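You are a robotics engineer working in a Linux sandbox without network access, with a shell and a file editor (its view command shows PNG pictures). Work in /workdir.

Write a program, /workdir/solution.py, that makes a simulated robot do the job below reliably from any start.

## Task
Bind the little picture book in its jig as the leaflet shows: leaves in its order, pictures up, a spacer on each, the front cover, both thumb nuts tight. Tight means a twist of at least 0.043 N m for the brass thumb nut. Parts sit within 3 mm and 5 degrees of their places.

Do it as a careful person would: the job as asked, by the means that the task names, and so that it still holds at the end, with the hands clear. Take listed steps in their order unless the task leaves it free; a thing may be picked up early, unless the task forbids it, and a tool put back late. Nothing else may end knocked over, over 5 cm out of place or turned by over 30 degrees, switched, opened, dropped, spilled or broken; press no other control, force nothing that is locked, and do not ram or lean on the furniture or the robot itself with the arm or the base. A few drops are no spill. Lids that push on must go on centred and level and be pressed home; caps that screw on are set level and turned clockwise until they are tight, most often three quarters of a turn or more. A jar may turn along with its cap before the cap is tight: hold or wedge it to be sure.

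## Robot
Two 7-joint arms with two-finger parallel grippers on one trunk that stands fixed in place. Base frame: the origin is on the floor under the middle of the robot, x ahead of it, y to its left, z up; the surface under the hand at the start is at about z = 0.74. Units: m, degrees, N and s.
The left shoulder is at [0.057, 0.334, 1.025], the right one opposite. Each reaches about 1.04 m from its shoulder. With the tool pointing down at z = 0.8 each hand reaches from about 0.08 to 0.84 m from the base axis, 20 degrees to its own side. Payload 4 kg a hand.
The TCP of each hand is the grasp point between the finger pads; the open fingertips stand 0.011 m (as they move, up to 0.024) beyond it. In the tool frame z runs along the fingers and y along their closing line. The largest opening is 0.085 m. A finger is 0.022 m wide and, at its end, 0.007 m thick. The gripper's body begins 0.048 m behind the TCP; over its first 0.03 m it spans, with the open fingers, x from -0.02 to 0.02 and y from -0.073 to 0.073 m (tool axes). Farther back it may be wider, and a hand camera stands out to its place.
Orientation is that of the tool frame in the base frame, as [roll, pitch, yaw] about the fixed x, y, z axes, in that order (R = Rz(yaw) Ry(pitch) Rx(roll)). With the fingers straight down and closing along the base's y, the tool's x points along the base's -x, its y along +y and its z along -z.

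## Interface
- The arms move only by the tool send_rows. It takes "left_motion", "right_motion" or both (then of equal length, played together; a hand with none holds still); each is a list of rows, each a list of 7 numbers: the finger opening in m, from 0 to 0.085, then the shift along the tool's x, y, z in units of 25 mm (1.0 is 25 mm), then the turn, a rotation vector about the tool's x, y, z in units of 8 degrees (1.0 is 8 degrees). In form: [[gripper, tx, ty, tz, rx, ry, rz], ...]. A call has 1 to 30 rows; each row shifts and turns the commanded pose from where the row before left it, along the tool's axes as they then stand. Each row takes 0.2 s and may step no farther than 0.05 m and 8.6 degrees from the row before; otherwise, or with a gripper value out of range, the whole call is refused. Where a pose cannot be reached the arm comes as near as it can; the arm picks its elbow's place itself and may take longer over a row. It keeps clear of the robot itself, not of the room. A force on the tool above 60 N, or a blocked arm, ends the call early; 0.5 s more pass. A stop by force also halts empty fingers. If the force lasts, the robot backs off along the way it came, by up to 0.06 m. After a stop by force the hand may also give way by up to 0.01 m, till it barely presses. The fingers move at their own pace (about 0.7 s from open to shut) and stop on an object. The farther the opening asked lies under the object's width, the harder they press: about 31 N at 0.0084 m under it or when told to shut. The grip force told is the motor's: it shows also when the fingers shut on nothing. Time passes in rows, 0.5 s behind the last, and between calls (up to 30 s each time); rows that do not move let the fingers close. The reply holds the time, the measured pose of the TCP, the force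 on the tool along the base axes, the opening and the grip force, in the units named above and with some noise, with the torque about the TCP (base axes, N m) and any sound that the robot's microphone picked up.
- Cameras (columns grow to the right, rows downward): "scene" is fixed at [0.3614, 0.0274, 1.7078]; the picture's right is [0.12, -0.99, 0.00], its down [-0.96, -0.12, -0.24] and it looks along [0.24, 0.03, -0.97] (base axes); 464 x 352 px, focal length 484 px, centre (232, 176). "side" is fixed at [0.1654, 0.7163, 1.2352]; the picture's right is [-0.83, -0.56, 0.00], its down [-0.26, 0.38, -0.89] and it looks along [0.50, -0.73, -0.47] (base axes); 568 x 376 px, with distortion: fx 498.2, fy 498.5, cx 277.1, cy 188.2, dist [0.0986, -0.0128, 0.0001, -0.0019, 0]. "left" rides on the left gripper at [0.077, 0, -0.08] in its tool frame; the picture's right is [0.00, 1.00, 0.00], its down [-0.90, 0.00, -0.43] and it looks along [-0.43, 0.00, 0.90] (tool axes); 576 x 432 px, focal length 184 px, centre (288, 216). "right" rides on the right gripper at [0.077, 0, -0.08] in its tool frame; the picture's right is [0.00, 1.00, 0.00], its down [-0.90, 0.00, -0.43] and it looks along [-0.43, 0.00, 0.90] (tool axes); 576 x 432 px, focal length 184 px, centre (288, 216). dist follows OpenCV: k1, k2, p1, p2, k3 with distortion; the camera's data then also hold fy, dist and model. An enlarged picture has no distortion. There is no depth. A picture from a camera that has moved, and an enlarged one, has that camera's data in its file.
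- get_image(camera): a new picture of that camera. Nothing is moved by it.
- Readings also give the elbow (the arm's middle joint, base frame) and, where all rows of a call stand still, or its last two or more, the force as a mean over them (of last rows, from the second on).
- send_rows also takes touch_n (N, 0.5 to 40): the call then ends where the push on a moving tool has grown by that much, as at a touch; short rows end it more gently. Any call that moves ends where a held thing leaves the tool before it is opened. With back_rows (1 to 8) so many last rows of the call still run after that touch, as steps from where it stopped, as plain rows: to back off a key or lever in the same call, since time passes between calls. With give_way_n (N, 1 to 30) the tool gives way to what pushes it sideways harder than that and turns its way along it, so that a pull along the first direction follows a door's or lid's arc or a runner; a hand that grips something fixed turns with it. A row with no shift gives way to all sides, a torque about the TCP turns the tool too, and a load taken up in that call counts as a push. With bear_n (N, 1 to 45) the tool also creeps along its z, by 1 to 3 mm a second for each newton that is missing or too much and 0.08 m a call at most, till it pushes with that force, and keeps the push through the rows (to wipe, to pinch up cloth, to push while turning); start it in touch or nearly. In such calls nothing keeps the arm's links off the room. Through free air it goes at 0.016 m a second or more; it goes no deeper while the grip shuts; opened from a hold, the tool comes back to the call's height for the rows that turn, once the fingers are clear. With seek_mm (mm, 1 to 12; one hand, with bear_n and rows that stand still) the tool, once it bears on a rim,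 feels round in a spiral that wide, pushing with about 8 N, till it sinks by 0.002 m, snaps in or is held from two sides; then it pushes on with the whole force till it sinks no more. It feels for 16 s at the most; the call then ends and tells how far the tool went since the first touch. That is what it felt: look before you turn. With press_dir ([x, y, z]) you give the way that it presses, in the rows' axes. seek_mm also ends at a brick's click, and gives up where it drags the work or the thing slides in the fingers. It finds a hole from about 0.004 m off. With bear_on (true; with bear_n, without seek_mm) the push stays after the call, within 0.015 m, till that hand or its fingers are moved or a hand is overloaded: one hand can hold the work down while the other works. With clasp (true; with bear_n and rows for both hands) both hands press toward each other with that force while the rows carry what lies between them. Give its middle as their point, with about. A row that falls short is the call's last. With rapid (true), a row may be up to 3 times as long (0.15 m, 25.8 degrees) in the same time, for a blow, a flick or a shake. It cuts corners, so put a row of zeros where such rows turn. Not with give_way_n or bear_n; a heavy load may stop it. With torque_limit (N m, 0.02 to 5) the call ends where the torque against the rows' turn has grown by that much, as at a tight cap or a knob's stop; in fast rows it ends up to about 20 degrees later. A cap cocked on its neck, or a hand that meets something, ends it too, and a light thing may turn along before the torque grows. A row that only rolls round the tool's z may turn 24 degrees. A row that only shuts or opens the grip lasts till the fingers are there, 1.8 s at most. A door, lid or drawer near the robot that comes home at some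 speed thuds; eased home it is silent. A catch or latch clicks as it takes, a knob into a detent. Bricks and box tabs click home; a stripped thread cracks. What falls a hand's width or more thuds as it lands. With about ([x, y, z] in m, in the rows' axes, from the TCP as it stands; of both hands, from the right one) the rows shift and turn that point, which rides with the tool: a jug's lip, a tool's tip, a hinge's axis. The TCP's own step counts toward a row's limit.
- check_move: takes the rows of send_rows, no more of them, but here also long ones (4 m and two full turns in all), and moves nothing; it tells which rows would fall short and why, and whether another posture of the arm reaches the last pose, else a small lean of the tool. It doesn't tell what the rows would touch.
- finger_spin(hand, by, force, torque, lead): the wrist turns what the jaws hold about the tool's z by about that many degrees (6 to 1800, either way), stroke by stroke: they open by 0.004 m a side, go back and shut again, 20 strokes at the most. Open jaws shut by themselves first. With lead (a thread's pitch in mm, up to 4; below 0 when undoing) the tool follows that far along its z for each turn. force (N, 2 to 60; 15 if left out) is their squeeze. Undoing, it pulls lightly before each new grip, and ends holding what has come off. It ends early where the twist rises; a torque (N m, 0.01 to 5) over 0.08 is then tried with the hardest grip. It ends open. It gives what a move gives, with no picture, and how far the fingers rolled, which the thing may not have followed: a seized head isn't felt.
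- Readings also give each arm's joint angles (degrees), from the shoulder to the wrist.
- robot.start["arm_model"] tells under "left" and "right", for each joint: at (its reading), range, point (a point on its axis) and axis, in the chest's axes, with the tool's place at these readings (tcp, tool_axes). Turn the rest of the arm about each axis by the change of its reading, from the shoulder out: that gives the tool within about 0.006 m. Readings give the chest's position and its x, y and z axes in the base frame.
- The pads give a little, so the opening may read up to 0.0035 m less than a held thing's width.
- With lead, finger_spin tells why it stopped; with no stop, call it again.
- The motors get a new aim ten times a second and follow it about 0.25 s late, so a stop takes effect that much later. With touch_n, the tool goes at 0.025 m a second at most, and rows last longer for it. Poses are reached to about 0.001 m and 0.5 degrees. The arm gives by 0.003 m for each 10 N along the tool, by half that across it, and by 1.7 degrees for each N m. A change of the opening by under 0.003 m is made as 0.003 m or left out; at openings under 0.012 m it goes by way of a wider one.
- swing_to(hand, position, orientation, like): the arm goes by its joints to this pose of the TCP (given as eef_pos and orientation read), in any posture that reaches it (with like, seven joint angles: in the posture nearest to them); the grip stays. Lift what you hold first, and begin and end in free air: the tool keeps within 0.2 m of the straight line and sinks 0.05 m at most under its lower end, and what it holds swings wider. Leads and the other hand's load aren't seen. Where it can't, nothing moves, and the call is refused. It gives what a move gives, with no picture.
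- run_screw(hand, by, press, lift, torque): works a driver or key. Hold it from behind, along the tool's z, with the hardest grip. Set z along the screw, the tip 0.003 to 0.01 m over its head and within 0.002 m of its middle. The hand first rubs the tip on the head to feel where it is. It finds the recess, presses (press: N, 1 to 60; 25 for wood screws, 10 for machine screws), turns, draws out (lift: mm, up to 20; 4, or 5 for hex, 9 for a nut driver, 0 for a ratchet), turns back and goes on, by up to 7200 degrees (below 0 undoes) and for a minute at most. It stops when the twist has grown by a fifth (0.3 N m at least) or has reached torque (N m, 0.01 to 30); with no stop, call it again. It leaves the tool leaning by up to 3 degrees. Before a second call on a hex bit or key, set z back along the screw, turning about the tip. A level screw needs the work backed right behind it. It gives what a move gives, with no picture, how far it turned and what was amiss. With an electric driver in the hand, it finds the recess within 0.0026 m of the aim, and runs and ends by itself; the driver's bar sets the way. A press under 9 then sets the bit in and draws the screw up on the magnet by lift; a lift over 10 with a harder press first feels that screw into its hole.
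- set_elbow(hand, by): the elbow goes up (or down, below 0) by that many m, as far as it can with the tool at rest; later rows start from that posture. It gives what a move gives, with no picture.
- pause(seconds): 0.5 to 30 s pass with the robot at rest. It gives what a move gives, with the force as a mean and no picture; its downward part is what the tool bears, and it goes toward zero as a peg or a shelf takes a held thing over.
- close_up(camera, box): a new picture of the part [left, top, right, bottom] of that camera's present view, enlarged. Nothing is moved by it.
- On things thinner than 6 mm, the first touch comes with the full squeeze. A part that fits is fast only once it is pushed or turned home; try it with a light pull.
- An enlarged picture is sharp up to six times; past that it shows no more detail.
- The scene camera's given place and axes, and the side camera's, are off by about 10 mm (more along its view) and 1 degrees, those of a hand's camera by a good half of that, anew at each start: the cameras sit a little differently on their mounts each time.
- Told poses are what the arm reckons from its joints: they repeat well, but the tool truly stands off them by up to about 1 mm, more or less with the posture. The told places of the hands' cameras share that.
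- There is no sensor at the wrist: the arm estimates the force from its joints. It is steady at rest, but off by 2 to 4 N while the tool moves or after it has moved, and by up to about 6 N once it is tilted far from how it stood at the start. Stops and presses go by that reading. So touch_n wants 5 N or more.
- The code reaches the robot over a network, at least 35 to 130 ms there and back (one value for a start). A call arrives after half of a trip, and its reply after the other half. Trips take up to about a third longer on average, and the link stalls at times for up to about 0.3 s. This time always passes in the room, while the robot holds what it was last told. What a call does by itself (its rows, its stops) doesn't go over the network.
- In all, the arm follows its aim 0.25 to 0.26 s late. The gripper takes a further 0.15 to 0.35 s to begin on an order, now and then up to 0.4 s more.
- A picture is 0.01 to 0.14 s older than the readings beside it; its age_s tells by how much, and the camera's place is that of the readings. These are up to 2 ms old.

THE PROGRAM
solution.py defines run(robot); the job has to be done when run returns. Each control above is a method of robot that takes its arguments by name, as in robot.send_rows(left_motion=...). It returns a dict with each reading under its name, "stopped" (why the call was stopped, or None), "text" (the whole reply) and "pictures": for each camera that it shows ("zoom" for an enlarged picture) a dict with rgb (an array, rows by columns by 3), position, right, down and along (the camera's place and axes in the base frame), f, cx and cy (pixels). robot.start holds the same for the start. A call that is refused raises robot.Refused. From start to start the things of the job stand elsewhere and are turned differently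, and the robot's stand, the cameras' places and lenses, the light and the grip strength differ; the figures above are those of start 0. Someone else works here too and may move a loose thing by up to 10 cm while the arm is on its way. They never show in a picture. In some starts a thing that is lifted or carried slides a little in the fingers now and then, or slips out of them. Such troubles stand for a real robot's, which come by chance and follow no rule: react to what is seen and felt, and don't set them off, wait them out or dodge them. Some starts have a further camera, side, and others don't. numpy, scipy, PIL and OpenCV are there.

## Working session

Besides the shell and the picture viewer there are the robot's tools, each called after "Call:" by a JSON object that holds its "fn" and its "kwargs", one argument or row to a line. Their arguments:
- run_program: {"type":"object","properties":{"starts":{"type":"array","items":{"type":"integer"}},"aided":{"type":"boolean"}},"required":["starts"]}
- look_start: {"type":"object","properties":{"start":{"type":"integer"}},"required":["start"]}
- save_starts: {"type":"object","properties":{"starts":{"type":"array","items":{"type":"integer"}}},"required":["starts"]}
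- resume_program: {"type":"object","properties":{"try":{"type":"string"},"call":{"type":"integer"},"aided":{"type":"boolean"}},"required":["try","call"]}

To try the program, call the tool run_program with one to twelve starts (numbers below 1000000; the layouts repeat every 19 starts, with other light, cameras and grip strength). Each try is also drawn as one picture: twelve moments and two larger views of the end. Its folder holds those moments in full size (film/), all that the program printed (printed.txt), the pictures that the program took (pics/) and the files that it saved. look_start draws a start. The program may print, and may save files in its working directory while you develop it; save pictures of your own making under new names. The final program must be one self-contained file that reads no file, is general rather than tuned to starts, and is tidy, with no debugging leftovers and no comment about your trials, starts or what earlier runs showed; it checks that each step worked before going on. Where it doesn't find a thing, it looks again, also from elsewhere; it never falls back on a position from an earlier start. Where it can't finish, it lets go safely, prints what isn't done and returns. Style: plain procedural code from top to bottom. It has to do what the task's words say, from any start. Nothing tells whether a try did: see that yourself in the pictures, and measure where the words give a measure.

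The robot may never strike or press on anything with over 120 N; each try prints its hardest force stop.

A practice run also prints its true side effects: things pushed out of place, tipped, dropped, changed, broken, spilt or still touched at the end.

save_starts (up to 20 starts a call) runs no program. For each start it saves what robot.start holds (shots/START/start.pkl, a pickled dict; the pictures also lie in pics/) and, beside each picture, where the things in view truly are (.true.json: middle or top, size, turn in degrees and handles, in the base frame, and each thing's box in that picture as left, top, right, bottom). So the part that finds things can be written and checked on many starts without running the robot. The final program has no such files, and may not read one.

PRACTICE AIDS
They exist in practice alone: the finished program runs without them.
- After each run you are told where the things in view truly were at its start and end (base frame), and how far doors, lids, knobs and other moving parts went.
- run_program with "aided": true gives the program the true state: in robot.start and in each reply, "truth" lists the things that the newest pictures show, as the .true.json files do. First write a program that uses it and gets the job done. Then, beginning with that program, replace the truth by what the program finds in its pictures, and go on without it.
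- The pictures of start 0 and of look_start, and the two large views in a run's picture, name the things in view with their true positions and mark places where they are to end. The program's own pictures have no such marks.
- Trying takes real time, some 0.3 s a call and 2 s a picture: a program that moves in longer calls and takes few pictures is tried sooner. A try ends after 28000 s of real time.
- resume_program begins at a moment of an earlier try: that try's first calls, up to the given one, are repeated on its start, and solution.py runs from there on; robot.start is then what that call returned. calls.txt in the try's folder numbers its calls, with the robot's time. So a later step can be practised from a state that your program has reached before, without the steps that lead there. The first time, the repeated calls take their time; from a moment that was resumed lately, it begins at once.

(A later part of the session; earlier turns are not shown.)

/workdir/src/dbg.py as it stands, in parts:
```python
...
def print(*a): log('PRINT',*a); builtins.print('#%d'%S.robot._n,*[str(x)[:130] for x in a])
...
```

```bash
cd /workdir && sed -n 330,570p src/p3.py; cat src/dbg.py src/drop.py; cat rec.py; cat ed.py
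```

```text
    for leans in ([0], range(6, 28, 3)):
        options = []
        for lean, hand in product(leans, HANDS):
            sweep = (-STROKE / 2, 0, STROKE / 2) if lean else (-65, 0, 65)
            cost, heading = min((strain(hand, [shift(z=z) @ post_tip(y) @ nut_grip(heading + turn, lean)
                                               for turn in sweep for z in (0.014, -0.008)]), heading)
                                for heading in range(-90, 91, 10))
            picks = [(0, heading)] if T is None else sorted(
                (strain(hand, [shift(z=z) @ T @ nut_grip(pick, lean) for z in (0.035, 0)]), pick)
                for pick in range(-135, 136, 45))
            reachable = [pick for effort, pick in picks if np.isfinite(effort)]
            options.append((cost + picks[0][0] / 4 + lean, hand, heading, lean, reachable))
        if np.isfinite(min(options)[0]):
            return min(options)[1:]
    raise Setback("a thumb nut or its post is out of reach")


def stroke(hand, nut, degrees):
    """Turn the hand clockwise about the nut's axis."""
    steps = np.linspace(0, degrees, int(np.ceil(abs(degrees) / 6)) + 1)[1:]
    start = inv(nut) @ S.aim[hand]
    stopped = follow(hand, [nut @ pose(rot("z", -step)) @ start for step in steps])
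    if stopped and "left the tool" not in stopped:
        raise Setback(f"the {hand} hand was stopped: {stopped}")


def spin(hand, degrees):
    """Let the wrist turn the nut, then wind back; gives how far it got if the nut held it back."""
    before = S.reading[hand + "_joint angles"][6]
    S.reading = reply = S.robot.finger_spin(hand=hand, by=degrees, force=20, torque=TIGHT, lead=PITCH)
    S.aim[hand] = tool(hand)
    set_jaw(hand, 0.024)
    back = SIDE[hand] * (before - S.reading[hand + "_joint angles"][6])
    follow(hand, [S.aim[hand] @ pose(rot("z", step)) for step in np.linspace(0, back, int(abs(back) / 8) + 2)[1:]])
    return reply["fingers rolled"] if "twist" in (reply["stopped"] or "") else None


def pick_nut(hand, T, grip):
    use(hand)
    S.jaw[hand] = 0.026
    travel(hand, shift(z=0.035) @ T @ grip)
    result = fit("nut", T, (10, 10, 0.3, 0.1, 0.1, 0.1), [look(hand, corners("nut", T, 14))], (8, 6, 4, 2.5, 1.5, 0.8))
    if result.quality < 0.6:
        raise Setback("the thumb nut is not where it was")
    if S.home is None or T[2, 3] < TABLE + 0.002:
        S.home = result.pose
    take(hand, "nut", result.pose, grip, 2 * NUT_R * MM)
    in_hand()


def set_nut(hand, y, heading):
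    """Set the held nut level on a post; gives where it then is.

    Its rim is first touched on the post's tip: once it has gone on, it sits clearly lower than that.
    """
    def sight(height):
        travel(hand, pose(p=rot("z", heading) @ (-0.012, 0, 0.014)) @ post_tip(y) @ turn @ inv(S.held.pose))
        if not measure_jig(hand, (in_hand(), *bounds("nut"))):
            raise Setback("the jig is not where it was")
        if norm((S.held.pose - as_picked)[:3, 3]) > 0.002:
            raise Setback("the thumb nut has slid in the fingers")
        return find_tip(hand, pose(p=(*post_tip(y)[:2, 3], height)))

    def lower(tip, aside, above):
        goal = shift(z=above) @ tip @ pose(p=rot("z", heading) @ (*aside, 0) * MM) @ turn @ inv(S.held.pose)
        creep(hand, shift(z=-above - 0.006) @ steer(hand, goal, 0.006), 0.001)
        if not gripping():
            raise Setback("the thumb nut has left the fingers")
        return pose(p=(tool(hand) @ S.held.pose)[:3, 3])

    as_picked = S.held.pose
    turn = pose(rot("z", heading - heading_of(hand, S.aim[hand]) + yaw_of(S.aim[hand] @ as_picked)))
    for aside in ((0, 0), (0, 0), (0.8, 0), (-0.8, 0), (0, 0.8), (0, -0.8)):
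        height = post_tip(y)[2, 3]
        rim = lower(sight(height), (0, 4.4), 0.003)[2, 3]
        if abs(rim - height) > 0.0028:
            continue
        nut = lower(sight(rim), aside, 0.0015)
        if nut[2, 3] < rim - 0.0012:
            return nut
        touching, cover = S.aim[hand], fit_cover(hand).pose
        move(hand, shift(z=0.006) @ touching, 0.003)
        if norm((fit_cover(hand).pose - cover)[:3, 3]) > 0.003:     # the book came up too, so the nut had gone on
            creep(hand, touching, 0.001)
            return nut
    raise Setback("the thumb nut does not go on the post")


def start_nut(y, T, tries):
    """Pick up a nut, set it on a post and give it its first turn."""
    hand, heading, lean, picks = plan_nut(y, T)
    pick_nut(hand, T, nut_grip(picks[tries % len(picks)], lean))
    nut = set_nut(hand, y, heading + STROKE / 2)
    S.held = None
    S.aim[hand] = shift(z=-0.0005) @ S.aim[hand]
    stroke(hand, nut, STROKE)
    release(hand)


def nut_on_post(hand, nut, heading):
    """Measure a nut on its post from both ends of a stroke, with the hand open; None if it is not there."""
    views = []
    for turn in (-STROKE / 2, STROKE / 2):
        stroke(hand, nut, heading_of(hand, S.aim[hand]) - heading - turn)
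        views.append(look(hand, corners("nut", nut, 10)))
    result = fit("nut", nut, (2, 2, 3, 0.1, 0.1, 0.1), views, (4, 2.5, 1.5, 0.8, 0.6))
    return pose(p=result.pose[:3, 3]) if result.quality > 0.45 else None


def nut_gap(hand, nut, heading):
    """Where a nut that has to be on its post is, and how far above the cover in mm."""
    nut = nut_on_post(hand, nut, heading)
    if nut is None:
        raise Setback("the thumb nut is not on its post")
    return nut, (nut[2, 3] - S.jig[2, 3]) / MM - STACK - COVER


def spin_tight(hand, heading, nut):
    """Run a nut down with an upright hand, till the wrist twice in a row feels that it is tight."""
    felt = False
    for _ in range(10):
        nut, gap = nut_gap(hand, nut, heading)
        if felt and gap > SEATED:
            raise Setback("the thumb nut jams above the cover")
        nut = shift(z=-min(0.5, gap) * MM) @ nut
        stroke(hand, nut, STROKE / 2)
        move(hand, nut @ nut_grip(heading, 0))
        rolled = spin(hand, 90 if felt else 720)
        if felt and rolled is not None and rolled < 45:
            return
        felt = rolled is not None
    raise Setback("the thumb nut does not get tight")


def stroke_tight(hand, heading, lean, nut):
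    """Run a nut down with a leaning hand.

    Its wrist cannot tell the nut's twist from the post's, so it turns on past the end of the thread.
    There the pads slip on the knurl, which takes more twist than the job asks.
    """
    advance = PITCH * STROKE / 360
    nut, gap = nut_gap(hand, nut, heading)
    to_go = min(gap + 1, THREAD - advance) + 0.6 * PITCH
    for _ in range(8):
        low = shift(z=-min(1, gap) * MM) @ nut
        for count in range(min(6, int(np.ceil(to_go / advance)))):
            stroke(hand, nut, heading_of(hand, S.aim[hand]) - heading - STROKE / 2)
            move(hand, shift(z=-np.clip(gap - 1, 0, count * advance) * MM) @ low @ nut_grip(heading + STROKE / 2, lean))
            set_jaw(hand, 0.009)
            stroke(hand, nut, STROKE)
            to_go -= advance * (opening(hand) / MM > 2 * NUT_R - 1.5)
            set_jaw(hand, 0.024)
        nut, gap = nut_gap(hand, nut, heading)
        if to_go <= 0 and gap < SEATED:
            return
        to_go = to_go if to_go > 0 else gap
    raise Setback("the thumb nut does not get tight")


def tighten_nut(y):
    """Run the nut on this post down tight; tells whether there is one."""
    hand, heading, lean, _ = plan_nut(y)
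    nut = shift(z=-0.004) @ post_tip(y)
    use(hand)
    S.jaw[hand] = 0.026
    travel(hand, shift(z=0.022) @ nut @ nut_grip(heading - STROKE / 2, lean))
    nut = nut_on_post(hand, nut, heading)
    if nut is None:
        return False
    creep(hand, nut @ nut_grip(heading + STROKE / 2, lean))
    if lean:
        stroke_tight(hand, heading, lean, nut)
    else:
        spin_tight(hand, heading, nut)
    move(hand, raised(hand, S.aim[hand], CLEAR + 0.01), 0.01)
    return True


def add_nut(y, taken):
    """Screw a nut tight on one post, whatever befalls it on the way."""
    T = next_part("nut")
    if T is not None:
        T[2, 3] = TABLE
    for tries in range(12):
        try:
            square_book()
            if T is not None:
                start_nut(y, T, tries)
            if tighten_nut(y):
                return
            T = pose(p=find_part("nut", [post_tip(other) for other in taken])[:3, 3])
        except Setback as trouble:
            print(f"Setback: {trouble}")
            let_go()
            T = None
    raise Setback("a thumb nut could not be screwed on")


# ---------------------------------------------------------------- the job

def prepare():
    for hand in reversed(HANDS):
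        unfold(hand)
    for _ in range(3):
        try:
            return survey()
        except Setback as trouble:
            print(f"Setback: {trouble}")
    raise Setback("the work place could not be surveyed")


def run(robot):
    set_up(robot)
    left = ["the leaves and spacers", "the front cover", "the thumb nuts"]
    try:
        for count, colour in enumerate(prepare()):
            add_flat(colour, count * LEAF)
            add_flat("spacer", count * LEAF + STUB)
        left.pop(0)
        add_flat("cover", STACK)
        left.pop(0)
        add_nut(-HOLE_Y, [])
        add_nut(HOLE_Y, [-HOLE_Y])
        left = ["the book's seat in the jig"]
        if not square_book():
            raise Setback("it does not lie flat there")
        print("The book is bound and both thumb nuts are tight.")
    except (Setback, robot.Refused) as trouble:
        print(f"Not finished: {', '.join(left)} ({trouble}).")
        let_go()
    for hand in HANDS:
        try:
            use(hand)
        except Setback as trouble:
            print(f"A hand is not parked: {trouble}")


# ======== debugging tail
import pickle, time, os, builtins
np.set_printoptions(precision=2,suppress=True,linewidth=200)
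def _show(W): return '(%.1f %.1f %.1f|%.1f %.1f %.1f)'%(*(W[:3,3]*1e3),*Rotation.from_matrix(W[:3,:3]).as_euler('xyz',degrees=True))
_lf=open('log.txt','w',buffering=1)
def log(*a): builtins.print('%6.1f #%d'%(S.reading['time_s'],S.robot._n if isinstance(S.robot._n,int) else 0),*a,file=_lf)
def print(*a): log('PRINT',*a); builtins.print('#%d'%S.robot._n,*[str(x)[:130] for x in a])
_fit=fit; _cnt=[0]; SAVE=True
def _draw(view,kind,r,txt):
    im=np.clip(view.image,0,255).astype(np.uint8)[:,:,::-1].copy()
    m=find_edges(view,r.pose,kind,.6*MM)
    if len(m):
        e=misfit(view,r.pose,m); uv=pixels(view,apply(inv(view.camera)@r.pose,m[:,:3]))
        for (u,v),x,g,sc in zip(uv,e,m[:,6],m[:,7]): cv2.circle(im,(int(u*16),int(v*16)),14,(0,255,0) if g and abs(x)<max(.4*MM,1/sc) else (0,0,255),-1,cv2.LINE_AA,4)
    cv2.putText(im,txt,(4,425),0,.45,(0,255,255),1); return im
def _pack(view): return {**{k:v for k,v in vars(view).items() if k not in('image','raw')},'png':cv2.imencode('.jpg',np.clip(view.raw,0,255).astype(np.uint8),[1,97,cv2.IMWRITE_JPEG_SAMPLING_FACTOR,cv2.IMWRITE_JPEG_SAMPLING_FACTOR_444])[1],'gain':S.lens[view.hand].gain}
import sys
def fit(kind,guess,slack,views,*a,**k):
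    r=_fit(kind,guess,slack,views,*a,**k); _cnt[0]+=1
    log('fit%03d'%_cnt[0],sys._getframe(1).f_code.co_name,kind,'q %.2f n %d'%(r.quality,len(r.edges)),_show(r.pose),'d',_show(inv(guess)@r.pose),*(['jig:',_show(inv(S.jig)@r.pose)] if hasattr(S,'jig') and norm((S.jig-r.pose)[:2,3])<.03 and kind!='jig' else []))
    if SAVE:
        os.makedirs('fits',exist_ok=True); cv2.imwrite('fits/%03d.jpg'%_cnt[0],_draw(views[-1],kind,r,'%s %.2f'%(kind,r.quality)))
        pickle.dump(([_pack(v) for v in views],kind,guess,slack,a,r.pose),open('fits/%03d.pkl'%_cnt[0],'wb'))
    return r
_look=look; _last=[None]; _cp=camera_pose
def camera_pose(p):
    _last[0]=p['rgb']; return _cp(p)
def look(hand,*a,**k):
    v=_look(hand,*a,**k); v.raw=_last[0]; v.hand=hand; v.n=S.robot._n
    if not a and SAVE: os.makedirs('fits',exist_ok=True); pickle.dump(_pack(v),open('fits/wide%03d.pkl'%v.n,'wb')); log('wide%03d'%v.n)
    return v
def _sound():
    for k,v in S.reading.items():
        if ('sound' in k or 'hear' in k or 'micro' in k) and v: log('SOUND',k,v); builtins.print('#%d SOUND'%S.robot._n,v)
_follow=follow; VERB=True
def follow(hand,poses,**o):
    s=_follow(hand,poses,**o); r=S.reading; _sound()
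    if VERB and poses: log('  mv',hand[0],len(poses),_show(tool(hand)),'err',(tool(hand)-poses[-1])[:3,3]*1e3,'F',r[hand+'_ft_force'],'w',r[hand+'_grip_width'],r[hand+'_gripper_force'],o or '',(s or '')[:90])
    return s
def truth(name=''):
    t=S.robot.get_image(camera='scene').get('truth') or []
    return [(x['name'],x['centre'],x['yaw'],x['tilt']) for x in t if name in x['name']]
def save_state(name='state'):
    pickle.dump({k:v for k,v in vars(S).items() if k not in('robot','reading')},open('%s.pkl'%name,'wb')); log('STATE',name)
def load_state(robot,path):
    vars(S).update(pickle.load(open('/workdir/runs/'+path+'.pkl','rb'))); S.robot=robot; S.reading=robot.start
    for h in HANDS: S.aim[h]=tool(h)
def side(p,r=.05,cam='side'):
    pic=S.robot.get_image(camera=cam); log('   TRUTH',[(x['name'][:10],x['centre'],x['yaw'],x['tilt']) for x in pic.get('truth') or [] if norm(np.subtract(x['centre'],p))<.075])
    pic=pic['pictures'][cam]; q=apply(inv(camera_pose(pic)),p); u,v=pic['cx']+pic['f']*q[0]/q[2],pic['cy']+pic['f']*q[1]/q[2]; w=pic['f']*r/q[2]
    z=S.robot.close_up(camera=cam,box=[int(u-w*1.5),int(v-w),int(u+w*1.5),int(v+w)])['pictures']['zoom']
    _cnt[0]+=1; os.makedirs('fits',exist_ok=True); cv2.imwrite('fits/%03d_side.jpg'%_cnt[0],z['rgb'][:,:,::-1])
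def _wrap(name,before=None,after=None):
    f=globals()[name]
    def g(*a,**k):
        if before: before(*a)
        r=f(*a,**k)
        if after: after(r,*a)
        return r
    globals()[name]=g
_step=[0]
def _st(*a): save_state('s%d'%_step[0]); log('STEP',*a); _step[0]+=1
_wrap('add_flat',_st); _wrap('add_nut',_st)
_wrap('let_go',lambda: save_state('e%d'%S.robot._n))
_wrap('plan_flat',None,lambda r,*a: log('PLAN',a[0],a[2],r[0],_show(r[2]),r[3]))
_wrap('plan_nut',None,lambda r,*a: log('PLAN nut',r))
_wrap('nut_on_post',lambda *a: None,lambda r,*a: log('NUT gap',None if r is None else '%.2f'%((r[2,3]-S.jig[2,3])/MM-22)))
_sj=set_jaw
def set_jaw(hand,w):
    if 'fingers rolled' in S.reading: log('SPIN',S.reading['fingers rolled'],S.reading['strokes'],S.reading['stopped']); _sound()
    _sj(hand,w)
_wrap('find_tip',None,lambda r,*a: log('TIP',(r-a[1])[:3,3]*1e3,'z %.2f'%(a[1][2,3]*1e3)))
_wrap('creep',None,lambda r,*a: S.held and S.held.kind=='nut' and log('NUTZ',_show(tool(a[0])@S.held.pose)))

# ---- harness: drop carried parts on purpose
import random
DROP_KINDS=None; DROP_P=1.0
_f2=follow; _drop=SimpleNamespace(at=None,rng=None,left=0)
def _arm(kind,*a):
    if _drop.rng is None: _drop.rng=random.Random(int(1e4*S.robot.start['right_eef_pos'][0])+SEED)
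    k=kind if isinstance(kind,str) else 'nut'
    _drop.left=DROPS.get(k,DROPS.get('leaf',0) if k in LEAVES else 0)
    _drop.at=None
def follow(hand,poses,**o):
    if S.held and S.held.hand==hand and _drop.left>0 and not o and gripping() and len(poses)>3 and norm((poses[-1]-poses[0])[:2,3])>.04 and sys._getframe(3).f_code.co_name in('thread_flat','start_nut'):
        k=_drop.rng.randint(1,len(poses)); _drop.left-=1
        _f2(hand,poses[:k]) if False else None
        chain=[S.aim[hand]]+poses; rows=[]
        for i,(a,b) in enumerate(zip(chain,chain[1:])):
            d=inv(a)@b
            rows.append([float(v) for v in (S.jaw[hand]+(.012 if i>=k-3 else 0),*(d[:3,3]/.025),*(Rotation.from_matrix(d[:3,:3]).as_rotvec(degrees=True)/8))])
        S.reading=S.robot.send_rows(**{hand+'_motion':rows[:k+1]}); S.aim[hand]=tool(hand)
        _f2(hand,[S.aim[hand]]*2)
        log('DROPPED',S.held.kind,k,len(poses),_show(tool(hand)@S.held.pose))
        w={'nut':'nut','cover':'front'}.get(S.held.kind,S.held.kind)
        log('TRUTH',[t for t in truth(w) if 'pen' not in t[0] and 'tape' not in t[0] and 'rest' not in t[0]])
        return 'the held thing left the tool (harness)'
    return _f2(hand,poses,**o)
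_wrap('add_flat',_arm); _wrap('add_nut',_arm)
SEED=0; DROPS={'leaf':1,'spacer':1,'cover':1,'nut':1}
import sys,re
for d in sys.argv[1:]:
    print('==',d); last=None
    for l in open(d+'/log.txt'):
        if ' examine ' in l: last=re.sub(r' d \(.*','',l.strip()); continue
        if 'PLAN' in l and last: print('   ',' '.join(last.split()[1:3]+last.split()[5:7]+last.split()[9:]),re.search(r'PLAN \w+ (\(.*?\)) (\w)',l).groups() if 'nut' not in l else '',end=' '); last=None; continue
        if 'PRINT' in l: print('->',l.split('PRINT')[1].strip().replace('Setback: ','')[:42])
        if 'STEP' in l: print('\n'+' '.join(l.split()[1:]),end=' ')
def sub(path,a,b,n=1):
    s=open(path).read(); assert s.count(a)>=1,(path,a); open(path,'w').write(s.replace(a,b,n))
def between(path,a,b,new):
    s=open(path).read(); i=s.index(a); j=s.index(b,i); open(path,'w').write(s[:i]+new+s[j:])
p1,p2,p3,dbg='src/p1.py','src/p2.py','src/p3.py','src/dbg.py'
```

```bash
cd /workdir && ls runs | tail -20 && ls runs/034_start27 && python3 rec.py runs/034_start27 runs/034_start33 runs/034_start36 runs/034_start28 runs/034_start35 runs/034_start32
```

```text
027_start21
028_start34
029_start34
030_start34
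031_start34
032_start34
033_start20
033_start25
033_start26
033_start30
033_start31
033_start37
033_start39
033_start40
034_start27
034_start28
034_start32
034_start33
034_start35
034_start36
calls.txt
e128.pkl
e167.pkl
e278.pkl
e318.pkl
e359.pkl
e400.pkl
e436.pkl
e476.pkl
e515.pkl
e554.pkl
e593.pkl
e630.pkl
e698.pkl
film
film.png
fits
log.txt
pics
printed.txt
s0.pkl
s1.pkl
solution.py
== runs/034_start27

#113 STEP blue 0.0 -> the left hand was stopped: the held thing 
    #154 fit088 q 0.95 (531.7 109.1 749.2|-19.1 0.1 171.3) ('(-24, 0, 0)', 'l') -> the left hand was stopped: stopped in row 
    #239 fit161 q 0.93 (578.4 56.5 801.5|0.2 -21.7 120.7) ('(-24, 0, 0)', 'r') 
#262 STEP spacer 2.0 -> the left hand was stopped: the held thing 
    #309 fit189 q 0.86 (505.1 15.8 745.4|10.9 0.7 77.0) ('(0, 0, 0)', 'l') -> the fingers missed the spacer
    #351 fit209 q 0.80 (504.8 15.7 745.1|11.4 0.7 77.3) ('(0, 0, 90)', 'l') -> the fingers missed the spacer
    #393 fit229 q 0.76 (503.5 15.9 745.3|10.6 0.7 73.9) ('(0, 14, 90)', 'l') -> the fingers cannot get down beside the spa
    #433 fit249 q 0.75 (503.5 16.1 745.1|10.6 1.0 74.5) ('(0, -14, 90)', 'l') -> the spacer is not where it was
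    #469 fit269 q 0.75 (503.3 16.3 745.0|10.8 1.0 74.5) ('(0, 0, 0)', 'l') -> the fingers cannot get down beside the spa
    #508 fit287 q 0.74 (503.4 16.0 745.2|11.0 0.6 74.4) ('(0, 0, 90)', 'l') -> the fingers cannot get down beside the spa
    #547 fit303 q 0.71 (513.0 11.7 744.4|8.7 -0.7 73.2) ('(0, 14, 90)', 'l') -> the fingers cannot get down beside the spa
    #584 fit317 q 0.77 (517.0 9.3 743.5|6.7 2.8 72.7) ('(0, -14, 90)', 'l') -> the fingers missed the spacer
    #623 fit331 q 0.75 (516.7 8.8 743.6|6.7 3.1 72.8) ('(0, 0, 0)', 'l') -> the fingers cannot get down beside the spa
    #661 fit345 q 0.69 (516.8 8.8 743.3|6.5 0.8 72.5) ('(0, 0, 90)', 'l') -> Not finished: the leaves and spacers, the 
== runs/034_start33

#111 STEP blue 0.0 -> the left hand was stopped: the held thing 
    #193 fit146 q 0.96 (571.9 59.6 804.7|0.2 -23.9 113.2) ('(-24, 0, 0)', 'r') 
#216 STEP spacer 2.0 -> the left hand was stopped: the held thing 
    #265 fit174 q 0.86 (531.4 -3.7 745.4|10.7 -0.4 102.5) ('(0, 0, 0)', 'l') -> the left hand falls short of its aim
    #310 fit194 q 0.85 (531.5 -3.6 745.6|10.6 -0.8 102.4) ('(0, 0, 90)', 'r') -> the fingers cannot get down beside the spa
    #350 fit214 q 0.81 (529.9 -3.6 745.1|10.5 -0.7 102.6) ('(0, 14, 90)', 'r') -> the fingers cannot get down beside the spa
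    #390 fit234 q 0.78 (530.5 -3.2 745.3|10.8 -0.8 102.4) ('(0, -14, 90)', 'r') -> the spacer is not where it was
    #426 fit254 q 0.77 (530.6 -3.2 745.4|10.7 -0.4 102.6) ('(0, 0, 0)', 'l') -> the left hand falls short of its aim
    #471 fit274 q 0.77 (530.6 -3.2 745.3|10.4 -1.0 102.5) ('(0, 0, 90)', 'r') -> the fingers cannot get down beside the spa
    #511 fit294 q 0.65 (534.5 -4.3 747.8|10.9 15.3 105.0) ('(0, 14, 90)', 'l') -> the fingers cannot get down beside the spa
    #556 fit314 q 0.66 (534.2 -2.7 747.5|10.2 16.6 103.0) ('(0, -14, 90)', 'l') -> the spacer is not where it was
    #597 fit334 q 0.68 (534.2 -2.8 747.6|10.3 16.9 103.1) ('(0, 0, 0)', 'l') -> the left hand falls short of its aim
    #642 fit354 q 0.66 (534.3 -2.7 747.9|10.5 16.9 103.1) ('(0, 0, 90)', 'l') -> the fingers cannot get down beside the spa
    #687 fit374 q 0.70 (536.5 -2.7 747.3|14.6 0.0 98.8) ('(0, 14, 90)', 'r') -> the fingers cannot get down beside the spa
-> Not finished: the leaves and spacers, the 
== runs/034_start36

#111 STEP blue 0.0 -> the left hand was stopped: the held thing 
    #152 fit084 q 0.97 (538.8 103.3 752.0|10.0 6.1 149.1) ('(-24, 0, 0)', 'l') -> the fingers cannot get down beside the blu
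    #187 fit094 q 0.96 (538.7 103.2 752.2|10.3 6.2 149.2) ('(-47, 0, 0)', 'l') -> the fingers cannot get down beside the blu
    #222 fit104 q 0.98 (538.7 103.1 752.1|10.2 6.2 149.2) ('(-70, 0, 0)', 'l') -> the left hand falls short of its aim
    #257 fit114 q 0.97 (536.0 96.2 757.6|24.3 1.1 161.9) ('(-92, 0, 0)', 'l') -> the blue leaf cannot be made out in the fi
    #298 fit126 q 0.94 (515.2 144.3 754.2|0.1 0.2 166.8) ('(-24, 0, 0)', 'l') -> the blue leaf has turned too far in the fi
    #389 fit155 q 0.95 (513.8 144.5 753.9|-0.3 0.1 166.9) ('(-24, 0, 0)', 'l') -> the blue leaf has turned too far in the fi
    #462 fit178 q 0.95 (512.5 144.0 753.9|-0.1 0.1 167.0) ('(-24, 0, 0)', 'l') -> the left hand falls short of its aim
    #506 fit189 q 0.95 (511.8 145.0 754.1|-0.2 0.1 167.1) ('(-24, 0, 0)', 'l') -> the left hand falls short of its aim
    #550 fit200 q 0.95 (511.8 143.9 754.1|0.1 0.1 167.3) ('(-24, 0, 0)', 'l') -> the left hand falls short of its aim
    #594 fit211 q 0.95 (511.6 144.3 753.8|-0.2 0.1 167.4) ('(-24, 0, 0)', 'l') -> the left hand falls short of its aim
    #638 fit222 q 0.94 (511.4 145.1 753.8|-0.1 0.1 167.2) ('(-24, 0, 0)', 'l') -> the left hand falls short of its aim
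-> Not finished: the leaves and spacers, the 
== runs/034_start28

#111 STEP blue 0.0 -> the left hand was stopped: the held thing 
    #152 fit084 q 0.99 (464.9 118.0 754.5|-21.8 -2.4 176.5) ('(-24, 0, 0)', 'l') -> the fingers missed the blue leaf
    #188 fit094 q 0.98 (465.4 120.6 755.2|-21.2 -2.9 175.0) ('(-47, 0, 0)', 'l') -> the fingers cannot get down beside the blu
-> the blue leaf is out of reach
-> the blue leaf is out of reach
    #275 fit122 q 0.97 (465.4 120.8 755.5|-21.5 -2.9 175.2) ('(-24, 0, 0)', 'l') -> the fingers missed the blue leaf
    #312 fit132 q 0.99 (466.0 123.0 755.7|-20.8 -3.3 173.7) ('(-47, 0, 0)', 'l') -> the fingers missed the blue leaf
    #349 fit142 q 0.99 (465.9 124.2 755.3|-20.7 -3.3 173.7) ('(-70, 0, 0)', 'l') -> the left hand was stopped: stopped in row 
    #387 fit153 q 0.95 (468.4 122.0 755.0|-22.0 -2.5 176.2) ('(-24, 0, 0)', 'l') 
#411 STEP spacer 2.0 -> the spacer is not where it was
    #450 fit180 q 0.79 (489.4 -33.0 754.9|0.4 -1.6 91.2) ('(0, 0, 0)', 'l') -> the left hand was stopped: the held thing 
    #493 fit195 q 0.92 (581.7 22.5 766.6|0.2 1.7 90.4) ('(0, 0, 0)', 'l') 
#514 STEP pink 4.5 -> the right hand was stopped: the held thing
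    #549 fit213 q 0.97 (566.1 -139.8 758.2|-0.1 0.2 141.5) ('(-24, 0, 0)', 'r') 
#571 STEP spacer 6.5 -> the spacer is not where it was
    #608 fit238 q 0.87 (488.1 9.5 754.1|-0.2 1.2 91.1) ('(0, 0, 0)', 'l') -> the left hand was stopped: the held thing 
    #648 fit251 q 0.93 (526.3 19.5 747.0|15.3 0.6 91.9) ('(0, 0, 0)', 'l') -> the fingers cannot get down beside the spa
    #687 fit263 q 0.92 (526.5 19.5 747.0|15.3 0.8 91.9) ('(0, 0, 90)', 'l') 
#724 STEP green 9.0 -> the left hand was stopped: the held thing 
    #763 fit283 q 0.94 (477.2 238.5 758.5|-0.1 -0.1 161.7) ('(-24, 0, 0)', 'l') 
#785 STEP spacer 11.0 -> the spacer is not where it was
    #822 fit306 q 0.82 (490.2 -77.0 754.7|-0.1 -4.2 91.2) ('(0, 0, 0)', 'l') -> the left hand was stopped: the held thing 
    #885 fit343 q 0.76 (525.9 -42.9 748.6|10.6 -18.3 94.0) ('(0, 0, 0)', 'r') -> the right hand falls short of its aim
    #924 fit359 q 0.69 (525.9 -43.1 749.0|11.0 -20.3 93.5) ('(0, 0, 90)', 'r') -> the fingers missed the spacer
    #963 fit375 q 0.76 (525.8 -42.5 748.7|9.6 -21.4 93.2) ('(0, 14, 90)', 'r') -> the fingers cannot get down beside the spa
    #1001 fit391 q 0.74 (525.6 -43.0 748.4|9.3 -20.4 94.6) ('(0, -14, 90)', 'r') -> the fingers cannot get down beside the spa
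    #1036 fit401 q 0.57 (526.0 -43.3 748.3|12.0 -6.2 97.6) ('(0, 0, 0)', 'r') -> the spacer is not where it was
    #1070 fit417 q 0.74 (525.9 -43.1 747.9|8.9 -20.6 94.8) ('(0, 0, 90)', 'r') -> the fingers cannot get down beside the spa
    #1108 fit433 q 0.74 (525.9 -43.0 748.4|9.0 -20.1 94.8) ('(0, 14, 90)', 'r') -> the fingers cannot get down beside the spa
    #1146 fit449 q 0.75 (526.3 -43.0 748.4|9.1 -20.1 94.7) ('(0, -14, 90)', 'r') -> the fingers cannot get down beside the spa
    #1184 fit465 q 0.74 (526.2 -43.0 748.2|9.2 -19.1 94.9) ('(0, 0, 0)', 'r') -> the fingers cannot get down beside the spa
    #1219 fit475 q 0.73 (526.3 -42.9 747.8|8.8 -19.5 94.9) ('(0, 0, 90)', 'r') -> the fingers cannot get down beside the spa
-> Not finished: the leaves and spacers, the 
== runs/034_start35

#113 STEP blue 0.0 -> the left hand was stopped: stopped in row 
    #151 fit087 q 1.00 (500.2 124.2 754.1|-0.3 0.1 -178.5) ('(-24, 0, 0)', 'l') -> the left hand was stopped: the held thing 
    #190 fit098 q 0.98 (530.5 94.5 752.7|12.2 4.6 159.8) ('(-24, 0, 0)', 'l') 
#212 STEP spacer 2.0 -> the left hand was stopped: the held thing 
-> the spacer is out of reach
    #289 fit143 q 0.72 (499.1 -21.8 751.7|23.6 1.0 106.0) ('(0, 0, 90)', 'l') 
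#328 STEP pink 4.5 -> the right hand was stopped: the held thing
    #363 fit163 q 0.96 (554.4 -222.8 753.1|14.4 1.4 168.1) ('(-24, 0, 0)', 'r') -> the fingers cannot get down beside the pin
    #394 fit173 q 0.90 (553.8 -223.5 754.7|0.7 -0.1 172.2) ('(-47, 0, 0)', 'r') 
#431 STEP spacer 6.5 -> the left hand was stopped: the held thing 
    #476 fit195 q 0.88 (518.3 -50.4 745.4|10.4 0.7 104.6) ('(0, 0, 0)', 'l') -> the fingers missed the spacer
    #520 fit211 q 0.84 (514.9 -51.0 745.9|11.4 -0.9 104.6) ('(0, 0, 90)', 'r') -> the fingers missed the spacer
    #558 fit223 q 0.86 (514.2 -50.3 745.7|11.3 0.1 104.9) ('(0, 14, 90)', 'r') -> the fingers cannot get down beside the spa
    #596 fit239 q 0.88 (514.2 -50.3 745.9|11.5 0.6 105.0) ('(0, -14, 90)', 'r') -> the right hand was stopped: stopped in row
    #641 fit258 q 0.94 (489.0 -49.3 746.9|-0.1 -1.2 110.6) ('(0, 0, 0)', 'l') 
#666 STEP green 9.0 -> the left hand was stopped: the held thing 
    #705 fit276 q 0.92 (514.1 234.2 758.7|-0.1 0.2 165.5) ('(-24, 0, 0)', 'l') 
#727 STEP spacer 11.0 -> the left hand was stopped: the held thing 
    #768 fit298 q 0.88 (496.0 16.8 750.3|19.6 0.6 105.8) ('(0, 0, 0)', 'l') -> the fingers cannot get down beside the spa
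    #806 fit312 q 0.90 (495.9 17.0 749.6|19.2 0.4 105.7) ('(0, 0, 90)', 'l') 
#843 STEP yellow 13.5 -> the left hand was stopped: the held thing 
    #882 fit332 q 0.96 (540.1 134.5 753.9|3.1 3.6 143.0) ('(-24, 0, 0)', 'l')     #928 fit350 q 0.94 (610.4 38.0 782.5|0.1 -3.6 90.0) ('(-24, 0, 0)', 'r') 
#949 STEP spacer 15.5 -> the left hand was stopped: the held thing 
    #989 fit366 q 1.00 (524.3 45.8 740.2|0.1 0.3 100.1) ('(0, 0, 0)', 'l') -> the fingers cannot get down beside the spa
    #1023 fit374 q 1.00 (524.4 45.9 740.3|-0.2 -0.2 100.2) ('(0, 0, 90)', 'l') 
#1061 STEP cover 18.0 -> the front cover is not where it was
    #1088 fit393 q 0.94 (559.3 -177.9 752.8|-14.6 0.2 172.4) ('(-24, 0, 0)', 'r') -> the fingers cannot get down beside the fro
    #1121 fit411 q 0.92 (559.4 -177.8 753.1|-14.6 0.1 172.4) ('(-47, 0, 0)', 'r') -> the fingers missed the front cover
    #1152 fit421 q 0.87 (560.3 -175.7 753.5|-15.2 0.2 172.3) ('(-70, 0, 0)', 'r') -> the fingers cannot get down beside the fro
    #1181 fit431 q 0.92 (560.6 -175.3 753.0|-14.5 0.0 172.4) ('(-92, 0, 0)', 'r') -> the fingers cannot get down beside the fro
    #1214 fit449 q 0.93 (560.8 -175.4 752.8|-14.7 0.1 172.4) ('(-24, 0, 0)', 'r') -> the fingers cannot get down beside the fro
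    #1247 fit467 q 0.93 (560.9 -175.6 753.3|-14.6 0.0 172.4) ('(-47, 0, 0)', 'r') -> the fingers missed the front cover
    #1278 fit477 q 0.92 (561.7 -174.3 752.3|-13.7 0.2 172.3) ('(-70, 0, 0)', 'r') -> the fingers cannot get down beside the fro
    #1307 fit487 q 0.91 (560.9 -182.5 751.4|-11.3 0.1 172.3) ('(-92, 0, 0)', 'r') -> the fingers cannot get down beside the fro
    #1336 fit497 q 0.91 (561.4 -182.7 751.6|-11.0 0.1 172.3) ('(-24, 0, 0)', 'r') -> the fingers cannot get down beside the fro
    #1369 fit515 q 0.91 (561.4 -184.0 751.2|-10.4 -0.0 172.3) ('(-47, 0, 0)', 'r') -> the right hand was stopped: stopped in row
-> Not finished: the front cover, the thumb n
== runs/034_start32

#113 STEP blue 0.0 -> the left hand was stopped: the held thing 
    #156 fit100 q 1.00 (594.1 102.7 796.9|0.0 -19.6 101.2) ('(-24, 0, 0)', 'l') -> the fingers missed the blue leaf
    #195 fit124 q 0.99 (595.9 102.4 795.9|0.1 -19.1 101.4) ('(-47, 0, 0)', 'l') 
#231 STEP spacer 2.0 -> the left hand was stopped: the held thing 
    #269 fit154 q 0.85 (513.4 6.9 744.5|9.4 -1.8 104.3) ('(0, 0, 0)', 'l') -> the fingers cannot get down beside the spa
    #303 fit174 q 0.80 (513.3 6.3 744.7|9.0 0.5 104.7) ('(0, 0, 90)', 'l') -> the fingers cannot get down beside the spa
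    #337 fit194 q 0.90 (520.9 3.7 744.0|7.5 1.0 103.1) ('(0, 14, 90)', 'l') -> the fingers cannot get down beside the spa
    #371 fit214 q 0.93 (520.7 3.8 743.3|7.3 -0.5 102.6) ('(0, -14, 90)', 'l') 
#408 STEP pink 4.5 -> the right hand was stopped: the held thing
    #449 fit235 q 0.94 (554.4 -128.4 757.7|-3.9 -1.3 161.1) ('(-24, 0, 0)', 'r') -> the right hand was stopped: stopped in row
    #483 fit246 q 0.98 (603.2 61.8 766.0|0.3 0.1 97.2) ('(-24, 0, 0)', 'l') 
#504 STEP spacer 6.5 -> the spacer is not where it was
    #533 fit271 q 0.85 (480.5 15.4 752.8|-8.6 -17.5 116.7) ('(0, 0, 0)', 'l') -> the fingers cannot get down beside the spa
    #567 fit289 q 0.89 (480.1 15.7 751.9|-7.3 -14.0 116.0) ('(0, 0, 90)', 'r') -> the fingers cannot get down beside the spa
    #605 fit307 q 0.87 (480.3 15.3 752.7|-7.6 -17.1 116.3) ('(0, 14, 90)', 'r') -> the fingers cannot get down beside the spa
    #643 fit325 q 0.85 (480.5 16.8 752.9|-8.1 -17.6 116.4) ('(0, -14, 90)', 'r') -> the left hand was stopped: the held thing 
    #696 fit340 q 0.78 (605.0 86.8 791.6|-0.3 -5.4 90.5) ('(0, 0, 0)', 'l') 
#716 STEP green 9.0 -> the left hand was stopped: the held thing 
    #751 fit362 q 0.95 (530.9 268.9 758.1|0.4 0.2 151.6) ('(-24, 0, 0)', 'l') 
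#773 STEP spacer 11.0 -> the left hand was stopped: the held thing 
-> the spacer is out of reach
    #831 fit399 q 0.87 (502.0 76.4 749.7|21.0 0.3 91.6) ('(0, 0, 90)', 'l') 
#868 STEP yellow 13.5 -> the left hand was stopped: the held thing 
    #901 fit419 q 0.96 (549.2 165.2 757.8|10.9 9.8 138.5) ('(-24, 0, 0)', 'l') 
#923 STEP spacer 15.5 -> the left hand was stopped: the held thing 
    #957 fit439 q 0.80 (500.7 110.5 750.1|19.6 -6.9 96.6) ('(0, 0, 0)', 'l') -> the fingers cannot get down beside the spa
    #987 fit451 q 0.84 (500.8 110.4 750.4|19.6 -7.9 96.2) ('(0, 0, 90)', 'l') 
#1024 STEP cover 18.0 -> the left hand was stopped: the held thing 
    #1060 fit472 q 0.92 (560.3 -46.5 758.4|-8.0 -0.6 156.6) ('(-24, 0, 0)', 'l') -> the fingers cannot get down beside the fro
    #1094 fit482 q 0.91 (560.1 -46.5 758.3|-8.2 -0.6 156.6) ('(-47, 0, 0)', 'r') 
#1133 STEP -20.0 [] 
#1211 STEP 20.0 [-20.0]     #1252 fit530 q 0.94 (471.2 -84.7 741.2|-0.0 0.0 0.0)  -> The book is bound and both thumb nuts are 
```

View /workdir/start0/pics/000_side.png

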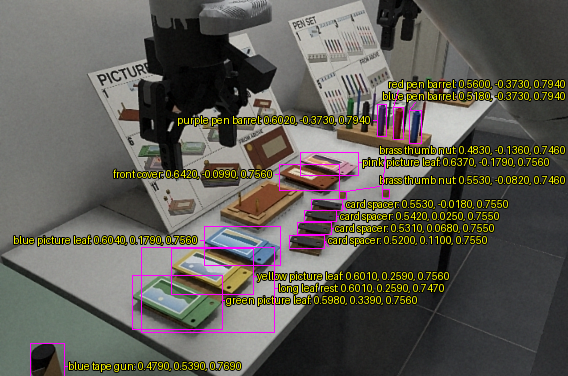

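```bash
cd /workdir && for d in runs/0*; do case $d in runs/034*) continue;; esac; if [ -f $d/log.txt ]; then grep -H -i "PRINT" $d/log.txt | grep -i -E "left the|slid|turned too|made out in" | cut -c1-170; fi; done | head -50; ls shots | head -30; python3 - <<'E'
import json,glob
for f in sorted(glob.glob('/workdir/shots/*/pics/*scene*.true.json'))[:3]:
    t=json.load(open(f))
    t=t if isinstance(t,list) else t.get('things',t)
    print(f)
    for x in t:
        if any(k in x['name'] for k in('rest','jig','spacer','leaf','cover','nut')): print('  ',{k:v for k,v in x.items() if k not in('box',)})
E
```

```text
runs/019_start13/log.txt: 321.9 #295 PRINT Setback: the left hand was stopped: stopped in row 3 (left hand): the held thing left the tool; the commanded pose is now the m
runs/019_start13/log.txt:1002.5 #583 PRINT Setback: the thumb nut cannot be made out in the fingers
runs/019_start13/log.txt:1064.2 #628 PRINT Setback: the thumb nut cannot be made out in the fingers
runs/019_start13/log.txt:1125.4 #674 PRINT Setback: the thumb nut cannot be made out in the fingers
runs/019_start13/log.txt:1186.5 #719 PRINT Setback: the thumb nut cannot be made out in the fingers
runs/019_start13/log.txt:1247.1 #764 PRINT Setback: the thumb nut cannot be made out in the fingers
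runs/019_start13/log.txt:1306.1 #808 PRINT Setback: the thumb nut cannot be made out in the fingers
runs/019_start15/log.txt: 146.4 #138 PRINT Setback: the spacer has turned too far in the fingers
runs/019_start15/log.txt: 224.2 #221 PRINT Setback: the spacer has turned too far in the fingers
runs/019_start15/log.txt: 317.3 #305 PRINT Setback: the spacer has turned too far in the fingers
runs/019_start15/log.txt: 777.0 #635 PRINT Setback: the right hand was stopped: stopped in row 16 (right hand): the held thing left the tool; the commanded pose is now th
runs/019_start15/log.txt: 846.3 #678 PRINT Setback: the right hand was stopped: stopped in row 16 (right hand): the held thing left the tool; the commanded pose is now th
runs/019_start15/log.txt:1175.5 #831 PRINT Setback: the right hand was stopped: stopped in row 16 (right hand): the held thing left the tool; the commanded pose is now th
runs/019_start15/log.txt:1246.2 #874 PRINT Setback: the right hand was stopped: stopped in row 16 (right hand): the held thing left the tool; the commanded pose is now th
runs/019_start15/log.txt:1317.4 #917 PRINT Setback: the right hand was stopped: stopped in row 16 (right hand): the held thing left the tool; the commanded pose is now th
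runs/019_start15/log.txt:1347.1 #943 PRINT Setback: the right hand was stopped: stopped in row 16 (right hand): the held thing left the tool; the commanded pose is now th
runs/019_start15/log.txt:1374.2 #969 PRINT Setback: the right hand was stopped: stopped in row 16 (right hand): the held thing left the tool; the commanded pose is now th
runs/019_start15/log.txt:1454.4 #1017 PRINT Setback: the right hand was stopped: stopped in row 16 (right hand): the held thing left the tool; the commanded pose is now t
runs/021_start10/log.txt: 122.2 #120 PRINT Setback: the left hand was stopped: stopped in row 2 (left hand): the held thing left the tool; the commanded pose is now the m
runs/021_start10/log.txt: 166.9 #157 PRINT Setback: the left hand was stopped: stopped in row 9 (left hand): the held thing left the tool; the commanded pose is now the m
runs/022_start15/log.txt: 122.4 #119 PRINT Setback: the left hand was stopped: stopped in row 2 (left hand): the held thing left the tool; the commanded pose is now the m
runs/022_start21/log.txt: 126.6 #127 PRINT Setback: the left hand was stopped: stopped in row 2 (left hand): the held thing left the tool; the commanded pose is now the m
runs/024_start34/log.txt: 802.4 #587 PRINT Setback: the thumb nut cannot be made out in the fingers
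runs/033_start20/log.txt: 284.5 #253 PRINT Setback: the left hand was stopped: stopped in row 4 (left hand): the held thing left the tool; the commanded pose is now the m
runs/033_start20/log.txt: 336.1 #312 PRINT Setback: the left hand was stopped: stopped in row 2 (left hand): the held thing left the tool; the commanded pose is now the m
0
1
10
11
12
13
14
15
16
17
18
19
2
20
22
25
26
27
28
3
30
31
32
33
35
36
37
38
39
4
/workdir/shots/0/pics/000_scene.true.json
   {'name': 'blue picture leaf', 'centre': [0.604, 0.179, 0.756], 'size': [0.116, 0.056, 0.005], 'yaw': 2.0, 'tilt': 0, 'foot_top_z': [0.754, 0.758]}
   {'name': 'card spacer', 'centre': [0.52, 0.11, 0.755], 'size': [0.021, 0.056, 0.002], 'yaw': -76.0, 'tilt': 0, 'foot_top_z': [0.754, 0.756]}
   {'name': 'pink picture leaf', 'centre': [0.637, -0.179, 0.756], 'size': [0.116, 0.056, 0.005], 'yaw': -3.0, 'tilt': 0, 'foot_top_z': [0.754, 0.758]}
   {'name': 'card spacer', 'centre': [0.531, 0.068, 0.755], 'size': [0.021, 0.056, 0.002], 'yaw': -76.0, 'tilt': 0, 'foot_top_z': [0.754, 0.756]}
   {'name': 'green picture leaf', 'centre': [0.598, 0.339, 0.756], 'size': [0.116, 0.056, 0.005], 'yaw': 2.0, 'tilt': 0, 'foot_top_z': [0.754, 0.758]}
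   {'name': 'card spacer', 'centre': [0.542, 0.025, 0.755], 'size': [0.021, 0.056, 0.002], 'yaw': -76.0, 'tilt': 0, 'foot_top_z': [0.754, 0.756]}
   {'name': 'yellow picture leaf', 'centre': [0.601, 0.259, 0.756], 'size': [0.116, 0.056, 0.005], 'yaw': 2.0, 'tilt': 0, 'foot_top_z': [0.754, 0.758]}
   {'name': 'card spacer', 'centre': [0.553, -0.018, 0.755], 'size': [0.021, 0.056, 0.002], 'yaw': -76.0, 'tilt': 0, 'foot_top_z': [0.754, 0.756]}
   {'name': 'front cover', 'centre': [0.642, -0.099, 0.756], 'size': [0.116, 0.056, 0.004], 'yaw': -3.0, 'tilt': 0, 'foot_top_z': [0.754, 0.758]}
   {'name': 'brass thumb nut', 'centre': [0.553, -0.082, 0.746], 'size': [0.014, 0.013, 0.012], 'yaw': 14.0, 'tilt': 0, 'foot_top_z': [0.74, 0.752]}
   {'name': 'brass thumb nut', 'centre': [0.483, -0.136, 0.746], 'size': [0.014, 0.013, 0.012], 'yaw': 113.0, 'tilt': 0, 'foot_top_z': [0.74, 0.752]}
   {'name': 'long leaf rest', 'centre': [0.601, 0.259, 0.747], 'size': [0.208, 0.096, 0.014], 'yaw': -88.0, 'tilt': 0, 'foot_top_z': [0.74, 0.754]}
/workdir/shots/1/pics/000_scene.true.json
   {'name': 'blue picture leaf', 'centre': [0.585, 0.235, 0.756], 'size': [0.116, 0.056, 0.005], 'yaw': 8.0, 'tilt': 0, 'foot_top_z': [0.754, 0.758]}
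   {'name': 'card spacer', 'centre': [0.448, 0.195, 0.755], 'size': [0.021, 0.056, 0.002], 'yaw': -83.0, 'tilt': 0, 'foot_top_z': [0.754, 0.756]}
   {'name': 'pink picture leaf', 'centre': [0.596, -0.129, 0.756], 'size': [0.116, 0.056, 0.005], 'yaw': 7.0, 'tilt': 0, 'foot_top_z': [0.754, 0.758]}
   {'name': 'card spacer', 'centre': [0.453, 0.152, 0.755], 'size': [0.021, 0.056, 0.002], 'yaw': -83.0, 'tilt': 0, 'foot_top_z': [0.754, 0.756]}
   {'name': 'green picture leaf', 'centre': [0.564, 0.394, 0.756], 'size': [0.116, 0.056, 0.005], 'yaw': 8.0, 'tilt': 0, 'foot_top_z': [0.754, 0.758]}
   {'name': 'card spacer', 'centre': [0.459, 0.108, 0.755], 'size': [0.021, 0.056, 0.002], 'yaw': -83.0, 'tilt': 0, 'foot_top_z': [0.754, 0.756]}
   {'name': 'yellow picture leaf', 'centre': [0.574, 0.315, 0.756], 'size': [0.116, 0.056, 0.005], 'yaw': 8.0, 'tilt': 0, 'foot_top_z': [0.754, 0.758]}
   {'name': 'card spacer', 'centre': [0.464, 0.064, 0.755], 'size': [0.021, 0.056, 0.002], 'yaw': -83.0, 'tilt': 0, 'foot_top_z': [0.754, 0.756]}
   {'name': 'front cover', 'centre': [0.586, -0.05, 0.756], 'size': [0.116, 0.056, 0.004], 'yaw': 7.0, 'tilt': 0, 'foot_top_z': [0.754, 0.758]}
   {'name': 'brass thumb nut', 'centre': [0.442, 0.013, 0.746], 'size': [0.014, 0.013, 0.012], 'yaw': -157.0, 'tilt': 0, 'foot_top_z': [0.74, 0.752]}
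   {'name': 'brass thumb nut', 'centre': [0.442, -0.117, 0.746], 'size': [0.014, 0.013, 0.012], 'yaw': 93.0, 'tilt': 0, 'foot_top_z': [0.74, 0.752]}
   {'name': 'long leaf rest', 'centre': [0.574, 0.315, 0.747], 'size': [0.208, 0.096, 0.014], 'yaw': -82.0, 'tilt': 0, 'foot_top_z': [0.74, 0.754]}
   {'name': 'spacer rest', 'centre': [0.456, 0.13, 0.747], 'size': [0.164, 0.052, 0.014], 'yaw': -83.0, 'tilt': 0, 'foot_top_z': [0.74, 0.754]}
   {'name': 'back cover', 'centre': [0.61, 0.09, 0.775], 'size': [0.116, 0.056, 0.033], 'yaw': -90.0, 'tilt': 0, 'foot_top_z': [0.758, 0.791]}
   {'name': 'binding jig', 'centre': [0.61, 0.09, 0.751], 'size': [0.152, 0.09, 0.021], 'yaw': -90.0, 'tilt': 0, 'foot_top_z': [0.74, 0.761]}
/workdir/shots/10/pics/000_scene.true.json
   {'name': 'blue picture leaf', 'centre': [0.7, 0.075, 0.756], 'size': [0.116, 0.056, 0.005], 'yaw': 5.0, 'tilt': 0, 'foot_top_z': [0.754, 0.758]}
   {'name': 'card spacer', 'centre': [0.583, 0.058, 0.755], 'size': [0.021, 0.056, 0.002], 'yaw': -93.0, 'tilt': 0, 'foot_top_z': [0.754, 0.756]}
   {'name': 'pink picture leaf', 'centre': [0.702, -0.286, 0.756], 'size': [0.116, 0.056, 0.005], 'yaw': -2.0, 'tilt': 0, 'foot_top_z': [0.754, 0.758]}
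   {'name': 'card spacer', 'centre': [0.58, 0.014, 0.755], 'size': [0.021, 0.056, 0.002], 'yaw': -93.0, 'tilt': 0, 'foot_top_z': [0.754, 0.756]}
   {'name': 'green picture leaf', 'centre': [0.686, 0.235, 0.756], 'size': [0.116, 0.056, 0.005], 'yaw': 5.0, 'tilt': 0, 'foot_top_z': [0.754, 0.758]}
   {'name': 'card spacer', 'centre': [0.578, -0.03, 0.755], 'size': [0.021, 0.056, 0.002], 'yaw': -93.0, 'tilt': 0, 'foot_top_z': [0.754, 0.756]}
   {'name': 'yellow picture leaf', 'centre': [0.693, 0.155, 0.756], 'size': [0.116, 0.056, 0.005], 'yaw': 5.0, 'tilt': 0, 'foot_top_z': [0.754, 0.758]}
   {'name': 'card spacer', 'centre': [0.575, -0.074, 0.755], 'size': [0.021, 0.056, 0.002], 'yaw': -93.0, 'tilt': 0, 'foot_top_z': [0.754, 0.756]}
   {'name': 'front cover', 'centre': [0.705, -0.206, 0.756], 'size': [0.116, 0.056, 0.004], 'yaw': -2.0, 'tilt': 0, 'foot_top_z': [0.754, 0.758]}
   {'name': 'brass thumb nut', 'centre': [0.556, -0.116, 0.746], 'size': [0.014, 0.013, 0.012], 'yaw': -55.0, 'tilt': 0, 'foot_top_z': [0.74, 0.752]}
   {'name': 'brass thumb nut', 'centre': [0.572, -0.169, 0.746], 'size': [0.014, 0.013, 0.012], 'yaw': 90.0, 'tilt': 0, 'foot_top_z': [0.74, 0.752]}
   {'name': 'spacer rest', 'centre': [0.579, -0.008, 0.747], 'size': [0.164, 0.052, 0.014], 'yaw': -93.0, 'tilt': 0, 'foot_top_z': [0.74, 0.754]}
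   {'name': 'long leaf rest', 'centre': [0.693, 0.155, 0.747], 'size': [0.208, 0.096, 0.014], 'yaw': -85.0, 'tilt': 0, 'foot_top_z': [0.74, 0.754]}
   {'name': 'short leaf rest', 'centre': [0.704, -0.246, 0.747], 'size': [0.128, 0.096, 0.014], 'yaw': -92.0, 'tilt': 0, 'foot_top_z': [0.74, 0.754]}
```

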